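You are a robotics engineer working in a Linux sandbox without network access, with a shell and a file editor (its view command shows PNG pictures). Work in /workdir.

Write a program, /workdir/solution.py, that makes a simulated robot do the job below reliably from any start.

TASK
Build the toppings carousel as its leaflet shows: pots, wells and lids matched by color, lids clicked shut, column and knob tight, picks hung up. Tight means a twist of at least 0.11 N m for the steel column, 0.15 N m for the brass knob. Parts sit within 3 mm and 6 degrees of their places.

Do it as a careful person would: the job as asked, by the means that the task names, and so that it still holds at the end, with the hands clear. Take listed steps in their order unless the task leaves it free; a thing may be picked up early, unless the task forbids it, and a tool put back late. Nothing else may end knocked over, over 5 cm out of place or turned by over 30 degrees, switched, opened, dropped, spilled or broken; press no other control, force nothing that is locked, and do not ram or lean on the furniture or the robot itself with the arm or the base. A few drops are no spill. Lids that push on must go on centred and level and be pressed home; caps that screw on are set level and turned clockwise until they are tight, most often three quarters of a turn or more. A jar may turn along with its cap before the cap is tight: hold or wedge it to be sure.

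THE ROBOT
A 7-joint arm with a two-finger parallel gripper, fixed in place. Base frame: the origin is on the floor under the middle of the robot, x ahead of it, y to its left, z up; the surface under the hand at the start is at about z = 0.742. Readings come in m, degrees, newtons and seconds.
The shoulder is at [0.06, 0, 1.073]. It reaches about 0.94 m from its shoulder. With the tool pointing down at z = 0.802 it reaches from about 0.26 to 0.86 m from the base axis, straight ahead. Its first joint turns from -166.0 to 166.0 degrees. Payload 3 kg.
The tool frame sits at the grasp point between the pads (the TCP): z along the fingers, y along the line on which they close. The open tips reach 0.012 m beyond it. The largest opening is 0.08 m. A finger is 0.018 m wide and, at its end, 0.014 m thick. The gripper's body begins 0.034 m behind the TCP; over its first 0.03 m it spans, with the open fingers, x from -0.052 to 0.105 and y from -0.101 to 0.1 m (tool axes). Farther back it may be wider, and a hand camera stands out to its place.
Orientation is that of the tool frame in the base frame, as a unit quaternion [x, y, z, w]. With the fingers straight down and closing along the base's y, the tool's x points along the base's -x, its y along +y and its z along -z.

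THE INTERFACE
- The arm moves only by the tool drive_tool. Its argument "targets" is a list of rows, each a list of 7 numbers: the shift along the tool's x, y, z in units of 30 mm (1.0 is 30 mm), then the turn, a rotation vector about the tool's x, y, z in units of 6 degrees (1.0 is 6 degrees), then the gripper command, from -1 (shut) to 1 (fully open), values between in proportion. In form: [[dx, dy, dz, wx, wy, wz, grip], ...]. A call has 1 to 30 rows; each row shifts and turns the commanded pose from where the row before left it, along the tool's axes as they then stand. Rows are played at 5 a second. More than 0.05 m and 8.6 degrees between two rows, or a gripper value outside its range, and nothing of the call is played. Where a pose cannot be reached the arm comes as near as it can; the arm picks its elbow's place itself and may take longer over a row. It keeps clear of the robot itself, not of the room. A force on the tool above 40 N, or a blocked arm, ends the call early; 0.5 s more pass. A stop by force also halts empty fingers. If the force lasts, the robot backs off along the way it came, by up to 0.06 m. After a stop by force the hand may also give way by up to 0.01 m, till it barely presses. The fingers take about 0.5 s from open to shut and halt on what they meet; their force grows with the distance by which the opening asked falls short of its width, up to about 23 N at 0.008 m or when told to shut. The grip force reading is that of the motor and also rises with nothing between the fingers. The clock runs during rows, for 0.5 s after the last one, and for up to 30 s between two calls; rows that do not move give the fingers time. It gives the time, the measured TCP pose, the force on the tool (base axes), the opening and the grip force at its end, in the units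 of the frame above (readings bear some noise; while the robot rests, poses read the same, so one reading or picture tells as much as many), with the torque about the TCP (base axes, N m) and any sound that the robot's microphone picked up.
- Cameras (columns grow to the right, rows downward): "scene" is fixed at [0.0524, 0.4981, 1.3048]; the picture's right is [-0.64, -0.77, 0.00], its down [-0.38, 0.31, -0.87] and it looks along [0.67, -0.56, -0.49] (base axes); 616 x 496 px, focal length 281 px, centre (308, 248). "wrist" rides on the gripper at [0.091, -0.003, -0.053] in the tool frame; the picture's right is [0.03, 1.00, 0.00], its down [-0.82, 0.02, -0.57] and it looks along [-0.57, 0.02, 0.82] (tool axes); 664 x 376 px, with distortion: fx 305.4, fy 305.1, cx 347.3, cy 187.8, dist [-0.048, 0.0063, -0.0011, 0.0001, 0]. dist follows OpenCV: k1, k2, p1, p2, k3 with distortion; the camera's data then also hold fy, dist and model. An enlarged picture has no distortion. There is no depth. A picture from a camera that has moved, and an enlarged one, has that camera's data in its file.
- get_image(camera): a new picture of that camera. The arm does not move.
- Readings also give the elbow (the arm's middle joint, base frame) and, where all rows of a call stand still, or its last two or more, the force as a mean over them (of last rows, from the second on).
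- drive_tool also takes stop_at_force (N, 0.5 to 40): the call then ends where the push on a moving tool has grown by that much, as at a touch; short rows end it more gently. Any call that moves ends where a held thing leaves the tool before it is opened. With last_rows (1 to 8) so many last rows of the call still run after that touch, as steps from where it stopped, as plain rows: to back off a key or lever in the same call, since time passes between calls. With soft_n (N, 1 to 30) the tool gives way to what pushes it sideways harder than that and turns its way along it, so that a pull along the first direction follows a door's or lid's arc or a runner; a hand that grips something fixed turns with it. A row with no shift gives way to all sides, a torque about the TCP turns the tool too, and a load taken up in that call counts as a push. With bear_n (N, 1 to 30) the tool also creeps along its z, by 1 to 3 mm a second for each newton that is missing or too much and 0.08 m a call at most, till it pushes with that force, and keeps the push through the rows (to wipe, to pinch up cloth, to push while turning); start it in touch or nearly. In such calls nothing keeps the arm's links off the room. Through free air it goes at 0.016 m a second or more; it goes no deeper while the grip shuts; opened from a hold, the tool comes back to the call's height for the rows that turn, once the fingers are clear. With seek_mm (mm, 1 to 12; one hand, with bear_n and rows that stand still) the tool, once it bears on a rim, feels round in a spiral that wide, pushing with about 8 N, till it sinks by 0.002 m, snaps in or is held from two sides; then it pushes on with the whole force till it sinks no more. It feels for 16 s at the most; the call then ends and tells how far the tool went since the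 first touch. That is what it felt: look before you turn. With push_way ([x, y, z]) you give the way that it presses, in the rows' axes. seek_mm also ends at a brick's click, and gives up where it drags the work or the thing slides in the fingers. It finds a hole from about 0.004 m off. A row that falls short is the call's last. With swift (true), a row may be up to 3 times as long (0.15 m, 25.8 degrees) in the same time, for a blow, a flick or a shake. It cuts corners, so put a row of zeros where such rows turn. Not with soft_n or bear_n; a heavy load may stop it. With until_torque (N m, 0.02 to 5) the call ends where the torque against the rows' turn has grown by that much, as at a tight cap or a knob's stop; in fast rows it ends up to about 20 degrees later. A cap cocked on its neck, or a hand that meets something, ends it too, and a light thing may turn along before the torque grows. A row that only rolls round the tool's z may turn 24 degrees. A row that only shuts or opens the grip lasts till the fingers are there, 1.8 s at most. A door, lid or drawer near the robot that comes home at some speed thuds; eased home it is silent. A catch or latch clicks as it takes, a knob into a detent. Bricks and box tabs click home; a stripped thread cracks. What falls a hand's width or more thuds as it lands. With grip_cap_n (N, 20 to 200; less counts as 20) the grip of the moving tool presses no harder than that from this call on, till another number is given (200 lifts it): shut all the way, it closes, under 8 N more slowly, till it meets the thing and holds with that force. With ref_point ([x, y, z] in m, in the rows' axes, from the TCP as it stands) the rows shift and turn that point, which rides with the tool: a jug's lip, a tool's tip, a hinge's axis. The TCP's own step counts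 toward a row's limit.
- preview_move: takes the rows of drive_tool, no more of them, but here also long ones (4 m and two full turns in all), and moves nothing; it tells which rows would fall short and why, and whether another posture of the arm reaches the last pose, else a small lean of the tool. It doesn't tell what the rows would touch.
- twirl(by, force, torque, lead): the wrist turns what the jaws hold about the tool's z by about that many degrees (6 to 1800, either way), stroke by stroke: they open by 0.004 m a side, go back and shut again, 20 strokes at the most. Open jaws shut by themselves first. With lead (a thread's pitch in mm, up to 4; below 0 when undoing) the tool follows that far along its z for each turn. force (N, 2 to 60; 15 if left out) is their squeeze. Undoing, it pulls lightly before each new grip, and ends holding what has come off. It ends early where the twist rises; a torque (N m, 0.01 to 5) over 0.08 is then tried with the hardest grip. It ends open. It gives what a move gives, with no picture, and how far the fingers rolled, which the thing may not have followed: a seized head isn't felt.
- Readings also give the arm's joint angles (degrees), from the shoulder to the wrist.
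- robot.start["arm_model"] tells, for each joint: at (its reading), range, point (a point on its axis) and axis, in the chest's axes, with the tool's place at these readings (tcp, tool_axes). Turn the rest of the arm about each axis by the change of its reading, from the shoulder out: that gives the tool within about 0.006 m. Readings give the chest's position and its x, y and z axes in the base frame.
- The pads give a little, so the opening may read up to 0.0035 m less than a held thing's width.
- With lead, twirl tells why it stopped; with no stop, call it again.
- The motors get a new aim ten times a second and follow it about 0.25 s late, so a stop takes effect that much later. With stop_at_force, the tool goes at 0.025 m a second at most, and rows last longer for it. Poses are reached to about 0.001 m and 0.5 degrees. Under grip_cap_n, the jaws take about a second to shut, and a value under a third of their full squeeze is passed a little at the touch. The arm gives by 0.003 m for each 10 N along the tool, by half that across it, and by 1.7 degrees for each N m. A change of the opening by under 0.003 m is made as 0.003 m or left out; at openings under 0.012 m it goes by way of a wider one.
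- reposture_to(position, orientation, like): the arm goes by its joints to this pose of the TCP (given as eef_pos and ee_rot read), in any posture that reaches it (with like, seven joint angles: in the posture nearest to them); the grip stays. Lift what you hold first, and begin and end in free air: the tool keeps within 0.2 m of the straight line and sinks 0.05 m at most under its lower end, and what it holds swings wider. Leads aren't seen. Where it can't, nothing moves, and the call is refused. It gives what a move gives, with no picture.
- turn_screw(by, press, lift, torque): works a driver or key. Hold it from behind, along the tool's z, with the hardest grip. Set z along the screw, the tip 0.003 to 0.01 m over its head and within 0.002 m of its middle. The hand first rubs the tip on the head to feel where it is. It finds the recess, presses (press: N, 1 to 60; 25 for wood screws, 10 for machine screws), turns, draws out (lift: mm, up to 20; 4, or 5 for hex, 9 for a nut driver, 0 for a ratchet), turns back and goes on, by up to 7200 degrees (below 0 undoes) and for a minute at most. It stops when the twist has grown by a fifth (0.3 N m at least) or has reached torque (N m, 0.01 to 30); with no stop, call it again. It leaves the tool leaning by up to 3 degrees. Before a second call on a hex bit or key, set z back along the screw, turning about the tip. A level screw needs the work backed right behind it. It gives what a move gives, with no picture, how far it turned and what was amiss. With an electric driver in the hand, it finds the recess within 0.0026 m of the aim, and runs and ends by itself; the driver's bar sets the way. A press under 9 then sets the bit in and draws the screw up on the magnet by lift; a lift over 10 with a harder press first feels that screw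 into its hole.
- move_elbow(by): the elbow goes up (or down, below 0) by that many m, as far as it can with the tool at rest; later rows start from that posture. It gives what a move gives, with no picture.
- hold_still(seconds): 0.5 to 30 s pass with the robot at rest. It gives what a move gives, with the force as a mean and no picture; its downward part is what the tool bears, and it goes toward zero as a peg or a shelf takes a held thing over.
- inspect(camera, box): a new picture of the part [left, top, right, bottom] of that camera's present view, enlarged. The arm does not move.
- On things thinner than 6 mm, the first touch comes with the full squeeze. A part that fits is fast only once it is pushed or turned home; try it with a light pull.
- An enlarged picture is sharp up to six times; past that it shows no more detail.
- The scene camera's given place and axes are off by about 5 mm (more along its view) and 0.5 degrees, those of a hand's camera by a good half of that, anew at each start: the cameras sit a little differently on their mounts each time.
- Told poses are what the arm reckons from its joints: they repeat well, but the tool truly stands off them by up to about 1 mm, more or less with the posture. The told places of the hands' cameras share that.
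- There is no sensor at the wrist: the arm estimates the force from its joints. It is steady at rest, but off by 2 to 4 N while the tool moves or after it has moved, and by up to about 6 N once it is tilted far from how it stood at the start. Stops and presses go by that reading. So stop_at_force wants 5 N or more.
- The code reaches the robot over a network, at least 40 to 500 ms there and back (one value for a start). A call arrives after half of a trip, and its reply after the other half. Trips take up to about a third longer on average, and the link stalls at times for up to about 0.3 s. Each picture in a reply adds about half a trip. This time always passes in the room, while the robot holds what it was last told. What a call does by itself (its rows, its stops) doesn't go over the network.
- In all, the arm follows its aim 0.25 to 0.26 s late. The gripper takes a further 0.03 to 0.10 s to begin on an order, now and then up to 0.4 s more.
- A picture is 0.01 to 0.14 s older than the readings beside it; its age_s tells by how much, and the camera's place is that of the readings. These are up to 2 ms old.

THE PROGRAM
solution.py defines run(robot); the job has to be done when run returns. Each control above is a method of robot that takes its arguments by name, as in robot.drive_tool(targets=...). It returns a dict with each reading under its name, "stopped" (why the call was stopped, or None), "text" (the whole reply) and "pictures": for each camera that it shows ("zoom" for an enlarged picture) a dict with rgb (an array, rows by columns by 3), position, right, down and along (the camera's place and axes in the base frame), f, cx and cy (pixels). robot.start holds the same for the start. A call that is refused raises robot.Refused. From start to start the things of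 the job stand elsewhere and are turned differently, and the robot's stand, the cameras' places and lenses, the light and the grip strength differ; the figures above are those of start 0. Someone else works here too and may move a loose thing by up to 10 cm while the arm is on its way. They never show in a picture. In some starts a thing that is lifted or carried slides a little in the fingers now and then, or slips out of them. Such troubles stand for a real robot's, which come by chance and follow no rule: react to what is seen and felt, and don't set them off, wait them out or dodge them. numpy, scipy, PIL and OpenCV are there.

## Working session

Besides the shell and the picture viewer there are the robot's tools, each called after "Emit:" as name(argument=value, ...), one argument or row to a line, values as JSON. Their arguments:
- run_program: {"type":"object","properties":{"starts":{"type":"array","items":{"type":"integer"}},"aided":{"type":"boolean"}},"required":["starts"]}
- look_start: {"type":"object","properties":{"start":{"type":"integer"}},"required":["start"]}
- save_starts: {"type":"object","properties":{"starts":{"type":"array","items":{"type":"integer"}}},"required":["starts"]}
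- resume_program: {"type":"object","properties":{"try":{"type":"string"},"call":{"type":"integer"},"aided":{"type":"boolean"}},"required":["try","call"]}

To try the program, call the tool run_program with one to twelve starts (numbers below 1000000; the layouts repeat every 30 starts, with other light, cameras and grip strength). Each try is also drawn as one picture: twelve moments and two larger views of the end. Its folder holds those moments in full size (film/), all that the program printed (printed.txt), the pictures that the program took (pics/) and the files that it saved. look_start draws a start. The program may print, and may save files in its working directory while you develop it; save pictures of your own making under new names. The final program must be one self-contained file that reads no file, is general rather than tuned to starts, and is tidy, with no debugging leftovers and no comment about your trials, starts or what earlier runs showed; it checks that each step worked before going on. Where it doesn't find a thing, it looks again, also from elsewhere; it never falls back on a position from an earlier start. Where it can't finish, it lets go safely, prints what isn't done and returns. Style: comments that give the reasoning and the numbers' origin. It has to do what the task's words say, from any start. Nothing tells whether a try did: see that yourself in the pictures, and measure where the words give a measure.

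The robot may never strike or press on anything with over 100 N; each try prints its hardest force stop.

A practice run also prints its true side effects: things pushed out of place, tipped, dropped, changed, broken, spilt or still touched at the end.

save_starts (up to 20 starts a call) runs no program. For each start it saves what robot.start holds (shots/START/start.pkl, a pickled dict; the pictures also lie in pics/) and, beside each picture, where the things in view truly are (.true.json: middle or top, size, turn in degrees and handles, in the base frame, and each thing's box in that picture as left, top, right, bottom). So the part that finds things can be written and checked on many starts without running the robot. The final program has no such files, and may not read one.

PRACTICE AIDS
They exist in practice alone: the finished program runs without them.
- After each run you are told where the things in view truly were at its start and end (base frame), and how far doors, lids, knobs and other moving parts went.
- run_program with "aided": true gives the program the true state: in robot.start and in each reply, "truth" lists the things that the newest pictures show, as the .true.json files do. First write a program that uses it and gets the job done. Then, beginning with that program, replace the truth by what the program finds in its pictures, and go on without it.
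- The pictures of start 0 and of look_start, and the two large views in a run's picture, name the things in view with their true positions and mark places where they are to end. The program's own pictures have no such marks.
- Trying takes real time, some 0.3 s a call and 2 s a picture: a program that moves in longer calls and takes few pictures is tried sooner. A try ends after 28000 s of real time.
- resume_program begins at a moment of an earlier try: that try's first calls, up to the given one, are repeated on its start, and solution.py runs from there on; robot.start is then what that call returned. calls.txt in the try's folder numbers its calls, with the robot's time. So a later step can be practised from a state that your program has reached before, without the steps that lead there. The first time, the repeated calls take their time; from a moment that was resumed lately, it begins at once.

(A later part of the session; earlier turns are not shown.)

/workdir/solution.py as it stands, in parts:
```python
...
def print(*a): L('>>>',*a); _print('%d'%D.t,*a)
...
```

Emit:
run_program(
  starts=[60,67],
  aided=true,
)

```text
start 60: the program ran to its end; ended at 851 s after 543 calls; force stops 1, the hardest at 40 N; side effects: carousel knob is still touched; picture: runs/014_start60/film.png
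truly, at the start (base frame, m): carousel base middle [0.535, 0.091, 0.775], turned -80.0 degrees; brass ring middle [0.693, -0.206, 0.747], turned 169.0 degrees; bamboo turntable middle [0.786, 0.208, 0.757], turned -78.0 degrees; pick hanger middle [0.503, -0.038, 0.749], turned 35.0 degrees; red topping pot middle [0.409, 0.214, 0.765], turned -74.0 degrees; blue topping pot middle [0.638, 0.37, 0.765], turned 112.0 degrees; green topping pot middle [0.561, 0.254, 0.765], turned -139.0 degrees; yellow topping pot middle [0.393, 0.277, 0.765], turned -166.0 degrees; purple topping pot middle [0.651, 0.219, 0.765], turned 62.0 degrees; fruit pick middle [0.811, -0.105, 0.788], turned 75.0 degrees; fruit pick middle [0.805, -0.147, 0.788], turned -136.0 degrees; fruit pick middle [0.799, -0.189, 0.788], turned 127.0 degrees; steel column middle [0.782, 0.054, 0.794], turned 98.0 degrees; brass knob middle [0.685, 0.126, 0.753], turned 54.0 degrees; red pot lid middle [0.668, -0.088, 0.748], turned 44.0 degrees; blue pot lid middle [0.589, -0.173, 0.748], turned 33.0 degrees
truly, at the end (base frame, m): bamboo turntable middle [0.533, 0.089, 0.858], turned -62.0 degrees; pick hanger middle [0.528, 0.09, 0.962], turned 68.0 degrees; red topping pot middle [0.482, 0.064, 0.87], turned -42.0 degrees; blue topping pot middle [0.541, 0.034, 0.873], turned 82.0 degrees; green topping pot middle [0.587, 0.081, 0.875], turned -66.0 degrees; yellow topping pot middle [0.557, 0.14, 0.873], turned -105.0 degrees; purple topping pot middle [0.492, 0.13, 0.871], turned 69.0 degrees; steel column middle [0.53, 0.09, 0.927], turned -118.0 degrees; brass knob middle [0.528, 0.09, 0.987], turned 60.0 degrees; red pot lid middle [0.481, 0.064, 0.893], turned 122.0 degrees; blue pot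 lid middle [0.541, 0.034, 0.895], turned 43.0 degrees; green pot lid middle [0.587, 0.081, 0.897], turned 157.0 degrees; yellow pot lid middle [0.556, 0.14, 0.896], turned -159.0 degrees; purple pot lid middle [0.491, 0.13, 0.893], turned -6.0 degrees; pick block middle [0.805, -0.147, 0.768], turned -98.0 degrees
747 the column is not where it was; trying again
839 the knob does not go in; trying again
842 the column is not where it was; trying again
845 the column is not where it was; trying again
849 the column is not where it was; trying again
850 Stopped: too many tries. Not done: knob, first pick, second pick, third pick

start 67: the program ran to its end; ended at 1397 s after 652 calls; force stops 0; side effects: none; picture: runs/014_start67/film.png
truly, at the start (base frame, m): carousel base middle [0.568, 0.118, 0.773], turned 6.0 degrees; brass ring middle [0.336, -0.003, 0.745], turned 87.0 degrees; bamboo turntable middle [0.696, 0.43, 0.755], turned -53.0 degrees; pick hanger middle [0.413, 0.086, 0.747], turned 175.0 degrees; red topping pot middle [0.465, 0.472, 0.763], turned 144.0 degrees; blue topping pot middle [0.518, 0.443, 0.763], turned 153.0 degrees; green topping pot middle [0.344, 0.312, 0.763], turned -150.0 degrees; yellow topping pot middle [0.562, 0.288, 0.763], turned -72.0 degrees; purple topping pot middle [0.428, 0.286, 0.763], turned -99.0 degrees; fruit pick middle [0.729, 0.002, 0.786], turned -145.0 degrees; fruit pick middle [0.743, -0.039, 0.786], turned -13.0 degrees; fruit pick middle [0.757, -0.08, 0.786], turned -137.0 degrees; steel column middle [0.713, 0.093, 0.793], turned 123.0 degrees; brass knob middle [0.711, 0.252, 0.751], turned 134.0 degrees; red pot lid middle [0.632, -0.078, 0.745], turned 64.0 degrees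; blue pot lid middle [0.762, -0.177, 0.745], turned 112.0 degrees
truly, at the end (base frame, m): bamboo turntable middle [0.568, 0.114, 0.782], turned -68.0 degrees; pick hanger middle [0.567, 0.116, 0.888], turned 159.0 degrees; red topping pot middle [0.514, 0.093, 0.796], turned 83.0 degrees; blue topping pot middle [0.572, 0.057, 0.796], turned -174.0 degrees; green topping pot middle [0.624, 0.101, 0.796], turned 50.0 degrees; yellow topping pot middle [0.598, 0.163, 0.796], turned -126.0 degrees; purple topping pot middle [0.531, 0.159, 0.796], turned -132.0 degrees; fruit pick middle [0.58, 0.1, 0.879], turned 146.0 degrees; fruit pick middle [0.574, 0.137, 0.879], turned 41.0 degrees; fruit pick middle [0.546, 0.112, 0.879], turned -141.0 degrees; steel column middle [0.567, 0.116, 0.852], turned 86.0 degrees; brass knob middle [0.567, 0.116, 0.907], turned 43.0 degrees; red pot lid middle [0.514, 0.093, 0.819], turned 81.0 degrees; blue pot lid middle [0.572, 0.057, 0.819], turned 112.0 degrees; green pot lid middle [0.624, 0.101, 0.819], turned -119.0 degrees; yellow pot lid middle [0.598, 0.163, 0.819], turned 0.0 degrees
452 the blue pot does not sit right; trying again
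554 the yellow pot is not where it was; trying again
1240 the first pick does not sit right; trying again
1394 The carousel is built.
```

```bash
cd /workdir; cut -c1-150 runs/014_start60/log.txt | awk 'NR<=62' | tr -s ' '; echo ...; cut -c1-150 runs/014_start60/log.txt | awk '/DONE purple lid/{p=1} p' | tr -s ' ' | head -48
```

```text
 44 cal [-0.1 -1.2 -1. 0.2 -0.2 0.1] table 0.7425 scale 0.942 err[ 0.4 -0. 0.5] tilt 0/0.0 yaw -80.0
 100 sight ring #1 sup 0.96 moved [-0.5 0. ] err[-0.5 0.2 1.1] tilt 0/0.0 yaw 169.0
 104 sight ring #2 sup 0.94 moved [-0.1 0.2] err[-0.6 0.4 1.1] tilt 0/0.0 yaw 169.0
 105 c48 {'stop_at_force': 8} z755.4 w52.0 F [1.8 0.2 0. ] tz -0.01 
 108 load ring #3 sup 0.96 [ 1.3 0.2 12.9] ax -0.1 sc 0.986 [-18. 0.]
 113 load ring #4 sup 0.86 [ 1.3 0.2 12.9] ax -0.1 sc 0.986 err[-0.3 -0.2 0.6] tilt 0/0.6 yaw -156.0
 113 sight base #5 sup 0.87 moved [0.1 0.2] err[0.5 0.2 0.5] tilt 0/0.0 yaw -80.0
 117 load ring #6 sup 0.87 [ 1.3 0.2 12.9] ax -0.1 sc 0.986 err[-1.1 -0.2 0.8] tilt 0/0.1 yaw -156.0
 121 load ring #7 SLID 0.5 sup 0.94 [ 0.9 0.4 12.9] ax -0.0 sc 0.986 err[-0.6 0. 0.6] tilt 0/0.3 yaw -156.0
 122 load ring #8 sup 0.93 [ 0.9 0.4 12.9] ax -0.0 sc 0.986 err[-0.6 0.1 0.9] tilt 1/0.4 yaw -156.0
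 126 c68 {'stop_at_force': 8} z803.9 w37.0 F [0.6 0.5 1.9] tz -0.08 line, as far along as the tool got 
 126 missing 33.4 off [-0.6 -0.2]
 128 c69 {'stop_at_force': 8} z803.7 w36.8 F [0.9 0.3 1.5] tz -0.08 line, as far along as the tool got 
 128 missing 33.2 off [-0.6 -0.2]
 132 c70 {'bear_n': 10, 'seek_mm': 3} z774.0 w36.3 F [0.5 0.7 2. ] tz -0.05 anded pose is now the measured one 
 133 c71 {'stop_at_force': 8} z780.6 w36.3 F [2.3 1.2 0.8] tz -0.15 
 133 missing 10.1 off [-1.8 -0.6]
 138 sight base #9 sup 0.89 moved [ 0.2 -0.2] err[0.7 0. 0.5] tilt 0/0.0 yaw -80.0
 138 sight ring #10 sup 0.94 moved [-0.8 -0.5] err[-0.1 0.5 1.2] tilt 0/0.0 yaw -149.0
 138 DONE ring call 76 j [ 7 -5 0 147 0 37 -9]
 142 sight hanger #11 sup 0.90 moved [-0.8 0.3] err[0.4 0.5 1. ] tilt 0/0.0 yaw 35.0
 144 sight hanger #12 sup 0.90 moved [-0.1 -0.1] err[0.3 0.4 1. ] tilt 0/0.0 yaw 35.0
 145 c81 {'stop_at_force': 8} z761.3 w33.3 F [ 0.2 -0.2 0.4] tz -0.04 
 148 load hanger #13 sup 0.87 [ 0.3 0.3 18.9] ax -0.4 sc 0.987 [7.1 0. ]
 150 load hanger #14 sup 0.83 [ 0.3 0.3 18.9] ax -0.4 sc 0.987 err[-0.4 0.3 1.1] tilt 0/0.3 yaw 23.0
 153 c88 {'stop_at_force': 6} z761.4 w17.8 F [ 1.7 -0.1 1.1] tz 0.04 line, as far along as the tool got 
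 161 sight turntable #15 sup 0.93 moved [-0.7 0.1] err[0. 0.4 0.3] tilt 0/0.0 yaw -78.0
 166 sight turntable #16 sup 0.96 moved [-0. -0.1] err[0. 0.3 0.3] tilt 0/0.0 yaw -78.0
 167 c98 {'stop_at_force': 8} z768.6 w40.8 F [ 1.4 0.4 -0.3] tz -0.02 
 170 load turntable #17 sup 0.95 [-0.1 0.1 26.2] ax -0.1 sc 0.997 [28. 0.]
 176 load turntable #18 SLID 0.6 sup 0.87 [ 0.1 0.2 26.5] ax -0.3 sc 0.997 err[0.2 0.7 0.8] tilt 0/0.2 yaw -84.0
 179 load turntable #19 SLID 0.7 sup 0.88 [-0.2 0.3 25.9] ax -0.3 sc 0.997 err[0.2 0.7 0.5] tilt 0/0.2 yaw -84.0
 181 load turntable #20 SLID 0.6 sup 0.89 [ 0. 0.4 26.3] ax -0.3 sc 0.997 err[0.3 1. 0.9] tilt 0/0.3 yaw -85.0
 183 load turntable #21 sup 0.84 [ 0. 0.4 26.3] ax -0.3 sc 0.997 err[-0.1 1.3 0.3] tilt 0/0.2 yaw -84.0
 187 c115 {'stop_at_force': 8} z824.2 w25.1 F [ 1.5 -0.1 -0.5] tz -0.09 line, as far along as the tool got 
 187 missing 29.0 off [-0.2 0.1]
 192 c116 {'stop_at_force': 8} z795.0 w25.1 F [1.2 1.4 0.1] tz 0.00 line, as far along as the tool got 
 192 missing -0.2 off [-0.1 0.1]
 197 sight base #22 sup 0.65 moved [-0.2 -0.4] err[ 0.5 -0.4 0.5] tilt 0/0.0 yaw -80.0
 197 sight turntable #23 sup 0.95 moved [0.7 0.1] err[1.2 0.7 0.7] tilt 0/0.0 yaw -85.0
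 197 DONE turntable call 121 j [ 5 -7 1 146 0 41 -15]
 202 sight column #24 sup 0.83 moved [-0.7 0.6] err[-0.2 0.6 0.8] tilt 0/0.0 yaw 98.0
 206 sight column #25 sup 0.82 moved [ 0.1 -0.5] err[-0.1 0.1 0.8] tilt 0/0.0 yaw 98.0
 209 c129 {'stop_at_force': 8} z819.1 w31.2 F [1.6 0.9 1.3] tz -0.05 
 212 load column #26 sup 0.73 [-0.1 0.7 76.6] ax -0.1 sc 0.993 [16.3 0. ]
 216 load column #27 sup 0.79 [-0.1 0.7 76.6] ax -0.1 sc 0.993 err[ 0.4 -0.4 0.6] tilt 1/0.3 yaw 104.0
 216 sight base #28 sup 0.53 moved [ 0.2 -0.4] err[ 0.8 -0.9 0.5] tilt 0/0.0 yaw -80.0
 218 load column #29 sup 0.80 [-0.1 0.7 76.6] ax -0.1 sc 0.993 err[0.1 0. 0.4] tilt 1/0.2 yaw 104.0
 220 load column #30 sup 0.80 [-0.1 0.7 76.6] ax -0.1 sc 0.993 err[ 0.6 -0. 0.4] tilt 1/0.3 yaw 104.0
 222 c142 {'stop_at_force': 8} z881.3 w16.3 F [0.9 2.6 1.1] tz 0.02 line, as far along as the tool got 
 222 missing 5.7 off [-0.5 1.1]
 281 c143 twirl {'by': 1800, 'force': 20, 'torque': 0.2, 'lead': 1} z879.4 w26.6 F [ 2.8 -0.3 0.2] tz -0.24 1010.0
 336 c144 twirl {'by': 1800, 'force': 20, 'torque': 0.2, 'lead': 1} z877.2 w27.5 F [ 0.8 -1.3 1. ] tz -0.03 wrist rose to the torque asked for 69
 341 sight turntable #31 sup 0.97 moved [-0.2 0.6] err[0.2 0.8 0.7] tilt 0/0.0 yaw -85.0
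 341 sight column #32 sup 0.95 moved [0. 0.3] err[ 0.8 -0.6 -0.7] tilt 0/0.0 yaw -140.0
 341 DONE column call 149 j [ 14 -12 1 140 0 52 76]
 346 sight red pot #33 sup 0.93 moved [-0.7 0.2] err[0. 1. 1.] tilt 0/0.0 yaw -74.0
 351 sight red pot #34 sup 0.89 moved [-0.2 0.2] err[-0.1 1.2 1. ] tilt 0/0.0 yaw -74.0
 353 c157 {'stop_at_force': 8} z774.0 w55.7 F [1.2 0.2 0.4] tz -0.02 
 356 load red pot #35 sup 0.97 [-0.2 0.3 31.2] ax 0.0 sc 0.987 [319.6 0. ]
 359 load red pot #36 SLID 1.9 sup 0.98 [-0.8 0.3 30.2] ax 2.0 sc 0.987 err[-0.3 0.1 1.5] tilt 0/1.9 yaw -65.0
 359 sight turntable #37 sup 0.93 moved [-0.4 -0.4] err[-0.2 0.4 0.7] tilt 0/0.0 yaw -85.0
...
 694 DONE purple lid call 440 j [ -9 0 24 130 0 48 -129]
 700 sight hanger #126 sup 0.96 moved [ 1. -0.2] err[ 0.8 -0.2 1. ] tilt 0/0.3 yaw 23.0
 704 sight hanger #127 sup 0.93 moved [-0.3 -0.2] err[ 0.4 -0.5 1. ] tilt 0/0.3 yaw 23.0
 706 c448 {'stop_at_force': 8} z760.9 w33.3 F [ 0.5 -0.8 -0.4] tz -0.03 
 708 load hanger #128 sup 0.96 [ 0.6 0. 18.7] ax 0.0 sc 0.992 [119.4 0. ]
 712 load hanger #129 sup 0.91 [ 0.6 0. 18.7] ax 0.0 sc 0.992 err[ 0.3 -0.1 1. ] tilt 0/0.1 yaw 46.0
 712 sight column #130 sup 0.76 moved [-0.7 0.6] err[ 0.1 0. -0.7] tilt 0/0.0 yaw -140.0
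 716 load hanger #131 sup 0.91 [ 0.6 0. 18.7] ax 0.0 sc 0.992 err[ 0.3 -1.1 0.7] tilt 0/0.1 yaw 46.0
 719 load hanger #132 sup 0.91 [ 0.6 0. 18.7] ax 0.0 sc 0.992 err[ 0.9 -1. 0.9] tilt 0/0.1 yaw 46.0
 724 c464 {'stop_at_force': 8} z898.9 w18.9 F [ 1.1 -1.6 -0.1] tz -0.06 line, as far along as the tool got 
 724 missing 0.7 off [ 0.4 -0. ]
 729 sight turntable #133 sup 0.84 moved [0.2 0.1] err[1.1 0.6 0.7] tilt 0/0.0 yaw -84.0
 729 sight hanger #134 sup 0.96 moved [0.5 0.7] err[0.6 0.7 0.1] tilt 0/0.0 yaw 46.0
 729 DONE hanger call 469 j [ -10 -2 18 123 1 58 -135]
 734 sight knob #135 sup 0.94 moved [-0.3 -0.3] err[ 1.1 -0.5 0.8] tilt 0/0.0 yaw 54.0
 738 sight knob #136 sup 0.92 moved [0. 0.1] err[ 1.1 -0.4 0.8] tilt 0/0.0 yaw 54.0
 740 c477 {'stop_at_force': 8} z755.6 w35.4 F [ 1. -0.6 -1.5] tz -0.03 
 743 load knob #137 sup 0.89 [-0.1 -0.2 13.1] ax -0.1 sc 0.994 [167.4 0. ]
 747 load knob #138 SLID 0.7 sup 0.96 [-0.5 -0.2 13. ] ax 2.4 sc 0.994 err[ 0.6 -0.5 0.8] tilt 0/2.6 yaw 41.0
 747 sight column #139 NONE sup 0.64 moved [0. 0.] err[ 0.1 0. -0.7] tilt 0/0.0 yaw -140.0
 747 >>> the column is not where it was; trying again
 751 load knob #140 sup 0.95 [-0.5 -0.2 13. ] ax 2.4 sc 0.994 err[ 0.4 -0.2 1.4] tilt 2/0.3 yaw 46.0
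 751 sight column #141 sup 0.49 moved [ 1.5 -3. ] err[ 1.7 -3. -0.7] tilt 0/0.0 yaw -140.0
 754 load knob #142 sup 0.96 [-0.5 -0.2 13. ] ax 2.4 sc 0.994 err[ 0.8 -0.5 1.7] tilt 2/0.1 yaw 47.0
 755 load knob #143 sup 0.93 [-0.5 -0.2 13. ] ax 2.4 sc 0.994 err[0.8 0. 1.4] tilt 2/0.1 yaw 47.0
 757 c495 {'stop_at_force': 8} z918.6 w21.8 F [ 0.6 0.3 -0.4] tz 0.10 line, as far along as the tool got 
 757 missing 11.0 off [0.1 0.5]
 759 c496 {'stop_at_force': 8} z918.6 w21.8 F [0.6 0.8 0.2] tz 0.05 line, as far along as the tool got 
 759 missing 11.0 off [0.2 0.6]
 776 c497 {'bear_n': 10, 'seek_mm': 3} z915.3 w21.8 F [7.2 5.1 6.5] tz -0.03 
 777 c498 {'stop_at_force': 8} z914.9 w21.8 F [ 4.7 3.1 -1.4] tz -0.10 line, as far along as the tool got 
 777 missing 7.3 off [-2.4 2.8]
 780 load knob #144 SLID 1.4 sup 0.96 [-1.4 -0.2 12.5] ax 6.2 sc 0.994 err[1.1 0.2 1.7] tilt 2/3.8 yaw 46.0
 780 sight column #145 sup 0.88 moved [-6.6 2.5] err[ 0.1 0.4 -0.7] tilt 0/0.0 yaw -139.0
 783 load knob #146 sup 0.84 [-1.4 -0.2 12.5] ax 6.2 sc 0.994 err[0.3 0.4 1.4] tilt 3/0.2 yaw 46.0
 787 load knob #147 sup 0.88 [-1.4 -0.2 12.5] ax 6.2 sc 0.994 err[0.6 0.3 1.6] tilt 3/0.2 yaw 45.0
 789 c512 {'stop_at_force': 8} z915.0 w21.8 F [ 2.5 -0.5 0.9] tz -0.07 line, as far along as the tool got 
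 789 missing 7.8 off [ 0.1 -0.1]
 790 c513 {'stop_at_force': 8} z915.0 w21.8 F [ 2.3 -0.9 1.5] tz -0.07 line, as far along as the tool got 
 790 missing 7.8 off [ 0.1 -0. ]
 808 c514 {'bear_n': 10, 'seek_mm': 3} z915.0 w21.8 F [-4.6 2.2 8. ] tz -0.12 
 809 c515 {'stop_at_force': 8} z914.5 w21.8 F [-1.4 -0.1 2.2] tz -0.17 line, as far along as the tool got 
 809 missing 7.3 off [-0.1 -0.8]
 812 load knob #148 SLID 2.6 sup 0.94 [-2.8 -0.2 11.3] ax 12.5 sc 0.994 err[ 1.2 -0.5 1.6] tilt 4/6.6 yaw 44.0
 812 sight column #149 sup 0.45 moved [-1. -0.6] err[ 3.1 0.9 -0.7] tilt 0/0.0 yaw -137.0
 816 load knob #150 sup 0.94 [-2.8 -0.2 11.3] ax 12.5 sc 0.994 err[ 0.8 -0.1 1.6] tilt 2/0.2 yaw 44.0
 817 load knob #151 sup 0.91 [-2.8 -0.2 11.3] ax 12.5 sc 0.994 err[ 0.8 -0.3 1.9] tilt 3/0.3 yaw 44.0
 818 c526 {'stop_at_force': 8} z918.0 w21.8 F [ 1.8 -0.4 1. ] tz -0.21 line, as far along as the tool got 
```

```bash
cd /workdir && cat > dev/sum.py <<'E'
import sys,glob,re
for d in sorted(x for a in sys.argv[1:] for x in glob.glob(f'/workdir/runs/*{a}*/log.txt')):
    out=[];cur=[]
    for l in open(d):
        w=l.split()
        if len(w)<2: continue
        if w[1]=='missing': cur.append(w[2])
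        elif 'SLID' in l: cur.append('S'+w[w.index('SLID')+1])
        elif 'seek_mm' in l: cur.append('seek')
        elif ' twirl ' in l: cur.append('tw')
        elif w[1]=='>>>': cur.append('<%s %s>'%(w[0],' '.join(w[2:]).replace('; trying again','').replace('the ','')[:44]))
        elif w[1]=='NOTE': cur.append(' '.join(w[2:]))
        elif 'NONE' in l: cur.append('none'+re.search('#\d+',l)[0])
        if re.search(r' (snap|thud|crack|click)\w*\s',l) and w[1][0]=='c': cur.append(re.search(r' (snap|thud|crack|click)',l)[1])
        if w[1]=='DONE': out.append(''.join(x[:3] for x in w[2:w.index('call')])+':'+','.join(cur)); cur=[]
    print(d.split('/')[-2],' | '.join(out+[','.join(cur)]))
E
python3 dev/sum.py 014_; grep -A14 'DONE purple pot' runs/014_start67/log.txt | tail -6 | cut -c1-140; grep -B4 '>>>' runs/014_start67/log.txt | cut -c1-140 | head -16; grep twirl runs/014_start67/log.txt; ls -la --time-style=full-iso runs/014_start67/{log.txt,solution.py} solution.py
```

```text
014_start60 rin:S0.5,33.4,33.2,seek,10.1 | tur:S0.6,S0.7,S0.6,29.0,-0.2 | col:5.7,tw,tw | redpot:S1.9,0.9 | blupot:S2.7,S1.4,-0.0 | grepot:S1.6,0.2 | yelpot:S1.5,0.3 | purpot:S1.8,S0.4,0.1 | redlid:S1.3,S0.9,S0.4,0.1,snap | blulid:S0.7,0.5,snap | grelid:S0.6,S0.6,-0.2,snap | yellid:S0.5,0.0,snap | purlid:S0.9,0.4,snap | han:0.7 | S0.7,none#139,<747 column is not where it was>,11.0,11.0,seek,7.3,S1.4,7.8,7.8,seek,7.3,S2.6,11.7,11.7,seek,8.5,<839 knob does not go in>,S1.1,none#153,<842 column is not where it was>,S0.5,none#155,<845 column is not where it was>,S1.0,none#157,<849 column is not where it was>,<850 Stopped: too many tries. Not done: knob, fir>
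014_start67 rin:42.5,42.4,seek,10.7 | tur:-0.1 | col:S0.7,S1.1,S0.8,4.9,tw,tw | redpot:S1.3,-0.6 | blupot:S1.8,-0.6,<452 blue pot does not sit right>,S1.7,S0.7,0.2 | grepot:S1.1,S0.5,S1.0,-0.3 | yelpot:none#65,<554 yellow pot is not where it was>,S1.6,-0.7 | purpot:S1.4,S0.4,S0.7,-0.8 | redlid:S0.5,S0.5,0.4,snap | blulid:-0.1,snap | grelid:S1.0,S0.8,1.0,snap | yellid:S0.4,0.0,snap | purlid:0.4,snap | han:S0.6,S0.8,S0.6,S0.5,24.6,0.6 | kno:S1.2,S0.5,9.5,9.5,seek,5.7,tw,tw,tw | firpic:16.9,15.1,seek,-0.2,<1240 first pick does not sit right>,S0.6,0.1 | secpic:S1.0,15.8,15.8,seek,0.8 | thipic:-0.3 | <1394 The carousel is built.>
 703   load red lid #96  sup 0.91 [ 0.5  0.1 13.4] ax -0.8 sc 0.999 err[ 0.  -0.4  0.9] tilt 0/0.2 yaw 84.0
 707    c340  {'stop_at_force': 8} z828.0 w43.1 F [-1.3 -2.   3.4] tz -0.02 line, as far along as the tool got  
 707   missing 0.4 off [-0.2 -0.2]
 712    c343  {} z825.6 w43.1 F [-6.9 -4.1 19.1] tz -0.11  snap 
 720   sight turntable #97  sup 0.88 moved [0.5 0.6] err[0.4 1.5 0.4] tilt 0/0.0 yaw -66.0
 720   sight red lid #98  sup 0.98 moved [0.2 0.1] err[0.4 0.1 1.4] tilt 0/0.0 yaw 83.0
 446    c179  {'stop_at_force': 8} z805.6 w42.3 F [-0.7 -3.5  1.6] tz 0.06 line, as far along as the tool got  
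 446   missing -0.6 off [1.  0.4]
 452   sight turntable #44  sup 0.69 moved [-0.6  0.6] err[0.7 1.2 0.4] tilt 1/0.0 yaw -66.0
 452   sight blue pot #45  sup 0.91 moved [ 0.4 -2.6] err[ 1.8 -0.9  1.4] tilt 1/0.0 yaw -178.0
 452 >>> the blue pot does not sit right; trying again
--
 548   sight turntable #63  sup 0.92 moved [-0.2  0.3] err[0.2 1.3 0.4] tilt 0/0.0 yaw -65.0
 548   sight green pot #64  sup 0.95 moved [-0.2 -0.8] err[-0.2  0.4  1.4] tilt 0/0.0 yaw 52.0
 548 DONE green pot call 245 j [  4   2   5 133   0  43 -12]
 554   sight yellow pot #65 NONE sup 0.03 moved [0. 0.] err[65.  68.   1.3] tilt 0/0.0 yaw -72.0
 554 >>> the yellow pot is not where it was; trying again
--
1234    c563  {'stop_at_force': 8} z908.4 w11.7 F [ 3.1 -0.9  1.5] tz 0.12 line, as far along as the tool got  
1234   missing -0.2 off [-1.8 -3.9]
1240   sight turntable #162  sup 0.88 moved [-1.3 -1.1] err[-0.3  2.5  0.4] tilt 0/0.0 yaw -68.0
1240   sight first pick #163  sup 0.76 moved [-2.3 -3.3] err[-0.2  1.2  0.1] tilt 0/0.0 yaw 136.0
 309    c126 twirl {'by': 1800, 'force': 20, 'torque': 0.2, 'lead': 1} z878.4 w27.9 F [ 0.8 -0.9  0.8] tz 0.01   1020.0
 354    c127 twirl {'by': 1800, 'force': 20, 'torque': 0.2, 'lead': 1} z878.1 w28.1 F [ 0.2 -1.6  0. ] tz -0.11 wrist rose to the torque asked for  455.0
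1082    c533 twirl {'by': 1800, 'force': 20, 'torque': 0.2, 'lead': 1} z914.3 w34.5 F [ 0.1 -1.3  0.8] tz -0.11   1020.0
1150    c534 twirl {'by': 1800, 'force': 20, 'torque': 0.2, 'lead': 1} z912.4 w34.5 F [ 0.2 -1.1 -1. ] tz -0.14   1080.0
1175    c535 twirl {'by': 1800, 'force': 20, 'torque': 0.2, 'lead': 1} z911.9 w34.7 F [ 2.8  2.  -0.7] tz -0.02 wrist rose to the torque asked for  125.0
-rw-r--r-- 1 agent agent 26644 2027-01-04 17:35:30.205340273 +0000 runs/014_start67/log.txt
-rw-r--r-- 1 agent agent 71643 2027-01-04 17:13:02.646087353 +0000 runs/014_start67/solution.py
-rw-r--r-- 1 agent agent 71643 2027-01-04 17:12:48.656426972 +0000 solution.py/workdir/dev/sum.py:13: SyntaxWarning: invalid escape sequence '\d'
  elif 'NONE' in l: cur.append('none'+re.search('#\d+',l)[0])
```

```bash
cd /workdir && ls && wc -l src/*.py && cat src/p1_shapes.py
```

```text
data
dev
pics
runs
shots
solution.py
src
start0
  308 src/p1_shapes.py
  267 src/p2_vision.py
  112 src/p3_table.py
  158 src/p4_arm.py
  210 src/p5_bench.py
  339 src/p6_job.py
 1394 total
"""Builds the toppings carousel in the order of its leaflet.

The leaflet's steps: base, brass ring, turntable, column, pots, lids, hanger, knob, picks.

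Every part is round, so one method finds them all: the part's outline is laid over the hand
camera's picture and moved till its edges match. Each part is measured before it is gripped,
in the fingers, and in its place. A height map of the table decides from which side the hand
comes and how high it travels. Lengths are in m and angles in degrees, unless marked.
"""
from dataclasses import dataclass, replace
from functools import cached_property

import cv2
import numpy as np
from scipy import ndimage
from scipy.optimize import linear_sum_assignment
from scipy.spatial.transform import Rotation

MM = 0.001
UP = np.array([0.0, 0.0, 1.0])
SHOULDER = np.array([0.06, 0.0, 0.0])  # foot of the first joint's axis (robot's data)
TABLE_ABOUT = 0.742                    # task text; the true height is measured at each start


class Trouble(Exception):
    """A step did not work out; the job looks again and tries anew."""


class Unreachable(Trouble):
    """No pose of the hand gets at a part."""


# ---------------------------------------------------------------- geometry

def turned(vector):
    """Rotation matrix for a rotation vector in degrees."""
    return cv2.Rodrigues(np.radians(np.asarray(vector, float)))[0]


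def turn_of(matrix):
    """Rotation vector, in degrees, of a rotation matrix."""
    return Rotation.from_matrix(matrix).as_rotvec(degrees=True)


def heading(angle):
    return np.array([np.cos(np.radians(angle)), np.sin(np.radians(angle)), 0.0])


def angle_of(vector):
    return float(np.degrees(np.arctan2(vector[1], vector[0])))


def wrapped(angle, middle=0.0):
    return (angle - middle + 180) % 360 - 180 + middle


def bearing(point):
    """Direction of a point as seen from the shoulder."""
    return angle_of(point - SHOULDER)


def apart(a, b=SHOULDER):
    """Level distance between two points."""
    return float(np.hypot(a[0] - b[0], a[1] - b[1]))


def at_height(point, z):
    return np.array([point[0], point[1], z])


def grid(reach, step):
    """Level shifts that fill a circle."""
    ticks = np.arange(-int(reach / step), int(reach / step) + 1) * step
    x, y = (a.ravel() for a in np.meshgrid(ticks, ticks))
    return np.c_[x, y, 0 * x][np.hypot(x, y) <= reach]


def attitude(yaw, lean=0.0):
    """Tool axes with the camera facing `yaw` and the jaws closing on a level line.

    With `lean` above 0 the fingers point ahead of straight down, and the camera sinks.
    """
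    return turned(UP * yaw) @ turned([0, -lean, 0]) @ np.diag([-1.0, 1.0, -1.0])


def yaw_of(axes):
    return angle_of(axes[:, 1]) - 90


def righting(axis):
    """The shortest turn that brings `axis` upright."""
    return Rotation.align_vectors([UP], [axis])[0].as_matrix()


# ---------------------------------------------------------------- the kit

class Shape:
    """A round part: an outline of (radius, height) corners in mm, spun about its axis.

    The outline runs outwards along the bottom, up the side and inwards along the top. A
    corner with a third entry is a crease, which shows even where it is no silhouette.
    `marks` are circles off the axis (offset, radius, height, far half only), `count` of each.
    """
    CELL = 0.25 * MM

    def __init__(self, outline, marks=(), count=1):
        self.corners = np.array([corner[:2] for corner in outline]) * MM
        self.radius, self.height = self.corners.max(0)
        self.count = count
        self.offset = marks[0][0] * MM if marks else 0.0
        ahead = np.roll(self.corners, -1, 0) - self.corners
        normals = np.c_[ahead[:, 1], -ahead[:, 0]] / np.linalg.norm(ahead, axis=1)[:, None]
        rows = []
        for k, (r, z) in enumerate(self.corners):
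            if r > 0:
                convex = normals[k - 1] @ ahead[k] < 0
                rows.append(self._circle(UP * z, r, normals[k - 1], normals[k],
                                         convex, len(outline[k]) > 2))
        for offset, r, z, far_only in marks:
            for k in range(count):
                middle = (heading(360 * k / count) * offset + UP * z) * MM
                face = (0, 1 if z else -1)
                rows.append(self._circle(middle, r * MM, face, (-1, 0) if far_only else face,
                                         False, True))
        self.circles = np.vstack(rows)
        self.walls = np.array([(r, z) for (r, low), (dr, dz) in zip(self.corners, ahead)
                               if r > 0 and dr == 0 and dz > 4 * MM
                               for z in np.arange(low + MM, low + dz, 2 * MM)])
        self.skin = np.array([  # points all over it, 6 mm apart at most
            heading(angle) * r + UP * z
            for corner, way in zip(self.corners, ahead)
            for r, z in np.linspace(corner, corner + way, int(np.hypot(*way) / 0.006) + 1, False)
            for angle in np.linspace(0, 360, int(r / MM) + 2, False)])
        # The inside, shrunk by 0.5 mm so that an edge is not hidden by its own faces.
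        cells = np.round(self.corners / self.CELL).astype(np.int32) + [0, 4]
        solid = cv2.fillPoly(np.zeros(cells.max(0)[::-1] + 4, np.uint8), [cells], 1)
        self.solid = cv2.erode(solid, np.ones((5, 5), np.uint8)) > 0

    @staticmethod
    def _circle(middle, r, face_a, face_b, convex, crease):
        """Rows of point, tangent, both faces' normals and two flags, about 2 mm apart."""
        angles = np.linspace(0, 2 * np.pi, int(np.clip(np.pi * r / MM, 14, 64)), endpoint=False)
        out = np.c_[np.cos(angles), np.sin(angles), 0 * angles]
        return np.c_[middle + r * out, np.cross(UP, out), face_a[0] * out + face_a[1] * UP,
                     face_b[0] * out + face_b[1] * UP, np.tile([convex, crease], (len(out), 1))]

    def edges(self, eye):
        """Points and tangents of the edges that face an eye, all in the part's own axes."""
        rows = self.circles
        sight = eye - rows[:, :3]
        a, b = (sight * rows[:, 6:9]).sum(1) > 0, (sight * rows[:, 9:12]).sum(1) > 0
        rows = rows[((a != b) & (rows[:, 12] > 0)) | (a & b & (rows[:, 13] > 0))]
        away = np.hypot(eye[0], eye[1])
        r, z = np.tile(self.walls[self.walls[:, 0] < 0.8 * away], (2, 1)).T
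        side = np.arctan2(eye[1], eye[0]) + np.arccos(r / away) * np.repeat([1, -1], len(r) // 2)
        return (np.vstack([rows[:, :3], np.c_[r * np.cos(side), r * np.sin(side), z]]),
                np.vstack([rows[:, 3:6], np.tile(UP, (len(r), 1))]))

    def holds(self, points):
        """Which points lie inside."""
        r = (np.hypot(points[..., 0], points[..., 1]) / self.CELL).astype(int)
        z = (points[..., 2] / self.CELL + 4.5).astype(int)
        return self.solid[z.clip(0, len(self.solid) - 1), r.clip(0, self.solid.shape[1] - 1)]


# Measured in close pictures from several sides, for a kit whose turntable is 180 mm wide.
# Kits differ by one common factor, which is measured at each start.
SHAPES = {
    "base": Shape([(0, 0), (58, 0), (58, 10.5), (53.5, 16), (6, 16), (6, 59.3, 1), (5.3, 60),
                   (2.9, 60), (2.9, 69.2), (2.1, 70, 1), (0, 70)]),
    "ring": Shape([(7.1, 0, 1), (19.4, 0), (19.9, 0.6), (19.9, 11.4, 1), (19.4, 12),
                   (7.1, 12, 1)]),
    "turntable": Shape([(6.3, 0), (90, 0), (90, 13.4, 1), (89.5, 13.8), (14, 13.8, 1),
                        (14, 31, 1), (13.5, 31.5), (6.5, 31.5, 1)],
                       marks=[(60, 27.1, 13.8, False), (60, 22.3, 13.8, True)], count=5),
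    "column": Shape([(0, 0), (12, 0, 1), (12, 3), (9, 8), (9, 84.5, 1), (8.2, 85.5), (2.9, 85.5),
                     (2.9, 110.2), (2.1, 111), (0, 111)]),
    "pot": Shape([(0, 0), (21.4, 0), (22, 0.6, 1), (22, 41.3), (19, 42.4, 1), (19, 49.3),
                  (18.3, 50), (16.3, 50, 1), (16.3, 44), (0, 44)]),
    "lid": Shape([(19.3, 0, 1), (22.5, 0, 1), (22.5, 10.8, 1), (20.6, 13, 1), (0, 13), (0, 8),
                  (19.3, 8)]),
    "hanger": Shape([(3.5, 0, 1), (31, 0, 1), (31, 5.5, 1), (30.5, 6), (10.3, 6, 1),
                     (10.3, 15.5, 1), (9.8, 16), (4, 16), (3.5, 15.4, 1)],
                    marks=[(22, 3, 6, False), (22, 3, 0, False)], count=3),
    "knob": Shape([(0, 0), (11.5, 0, 1), (11.5, 21, 1), (8.6, 24, 1), (0, 24)]),
    "pick": Shape([(0, 0), (0.6, 0), (1.5, 6), (1.5, 50), (6, 50), (6, 82), (4.3, 85), (0, 85)]),
    "handle": Shape([(0, 50), (6, 50), (6, 82), (4.3, 85), (0, 85)]),  # a pick in its block
}
# The stretch of each part's height (mm) that shows its paint best.
CORES = {"base": (10, 16), "ring": (4, 12), "turntable": (8, 14), "column": (20, 80),
         "pot": (10, 35), "lid": (5, 12), "hanger": (3, 6), "knob": (6, 20), "pick": (58, 78),
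         "handle": (58, 78)}
HUES = {"red": (-25, 16), "blue": (195, 252), "green": (75, 175), "yellow": (16, 75),
        "purple": (252, 325)}
ORDER = ["ring", "turntable", "column", *(f"{colour} pot" for colour in HUES),
         *(f"{colour} lid" for colour in HUES), "hanger", "knob",
         "first pick", "second pick", "third pick"]
PAINTS = {"base": "grey", "column": "grey",
          **dict.fromkeys(("turntable", "ring", "hanger", "knob"), "yellow"),  # wood and brass
          **{name: name.split()[0] for name in ORDER[3:13]}, **dict.fromkeys(ORDER[-3:], "black")}
# Where the fingers hold a part (mm): its radius and height there, and the lowest they may go.
GRIPS = {"ring": (19.9, 7, 0), "turntable": (14, 24, 13.8), "column": (9, 81, 0),
         "pot": (22, 33, 0), "lid": (22.5, 7, 0), "hanger": (10.3, 12, 6), "knob": (11.5, 14, 0),
         "pick": (6, 72, 56), "handle": (6, 72, 56)}
# Where a part belongs: on which part, at what height of that part's outline, how deep the two
# engage, and how much of that is left when it is let go, pressed or screwed (mm). The ring has
# to drop the last bit, as the spindle meets the palm first.
SEATS = {"ring": ("base", 16, 54, 11), "turntable": ("base", 28, 42, 0),
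         "column": ("base", 60, 10, 5), "pot": ("turntable", 6.3, 7.5, 0),
         "lid": ("pot", 42.4, 7.6, 1.5), "hanger": ("column", 85.5, 25.5, 0),
         "knob": ("column", 101.5, 9.5, 5), "pick": ("hanger", -44, 50, 0)}
TWISTS = {"column": 0.11, "knob": 0.15}  # N m (task text)
# The tilts at which a part may come to rest after a fall.
FALLEN = {"ring": [90], "column": [92], "pot": [90, 180], "lid": [90, 180], "hanger": [154, 180],
          "knob": [90, 180], "pick": [88]}
# Yaw, lean and distance: all round, near and far, so that no error can pass for another.
CALIBRATION_VIEWS = ((0, 0, 0.26), (-90, 0, 0.24), (0, -25, 0.22), (90, 22, 0.32),
                     (180, -15, 0.24), (180, 0, 0.24))


def kind_of(name):
    return name.split()[-1]


def bearer_of(name):
    return name.replace("lid", "pot") if kind_of(name) == "lid" else SEATS[kind_of(name)][0]


@dataclass(frozen=True, eq=False)
class Body:
    """A shape in its place: `foot` is the middle of its underside."""
    kind: str
    foot: np.ndarray
    axes: np.ndarray
    scale: float

    @property
    def shape(self):
        return SHAPES[self.kind]

    @property
    def radius(self):
        return self.shape.radius * self.scale

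    @property
    def height(self):
        return self.shape.height * self.scale

    @property
    def bulk(self):
        """Radius of the ball round it."""
        return float(np.hypot(self.radius, self.height / 2))

    @property
    def axis(self):
        return self.axes[:, 2]

    @property
    def middle(self):
        return self.foot + self.axis * self.height / 2

    @property
    def tilt(self):
        return float(np.degrees(np.arccos(np.clip(self.axis[2], -1, 1))))

    @property
    def span(self):
        """Its lowest and highest z."""
        r, z = self.shape.corners.T * self.scale
        along, across = self.foot[2] + z * self.axis[2], r * np.hypot(*self.axis[:2])
        return (along - across).min(), (along + across).max()

    @property
    def skin(self):
        return self.world(self.shape.skin)

    def world(self, points):
        return self.foot + self.scale * points @ self.axes.T

    def local(self, points):
        return (points - self.foot) @ self.axes / self.scale

    def up(self, millimetres):
        """The point on its axis at that height of its outline."""
        return self.world(UP * millimetres * MM)

    def mark(self, k, millimetres):
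        """The middle of its k-th well or hole, at that height of its outline."""
        return self.world(heading(360 * k / self.shape.count) * self.shape.offset
                          + UP * millimetres * MM)

    def shifted(self, shift):
        return replace(self, foot=self.foot + shift)

    def spun(self, angle):
        return replace(self, axes=self.axes @ turned(UP * angle))

    def swung(self, turn, pivot):
        return replace(self, foot=pivot + turn @ (self.foot - pivot), axes=turn @ self.axes)

    def resting(self, z):
        return self.shifted(UP * (z - self.span[0]))

    def in_frame(self, origin, axes):
        return replace(self, foot=axes.T @ (self.foot - origin), axes=axes.T @ self.axes)

    def from_frame(self, origin, axes):
        return replace(self, foot=origin + axes @ self.foot, axes=axes @ self.axes)
```

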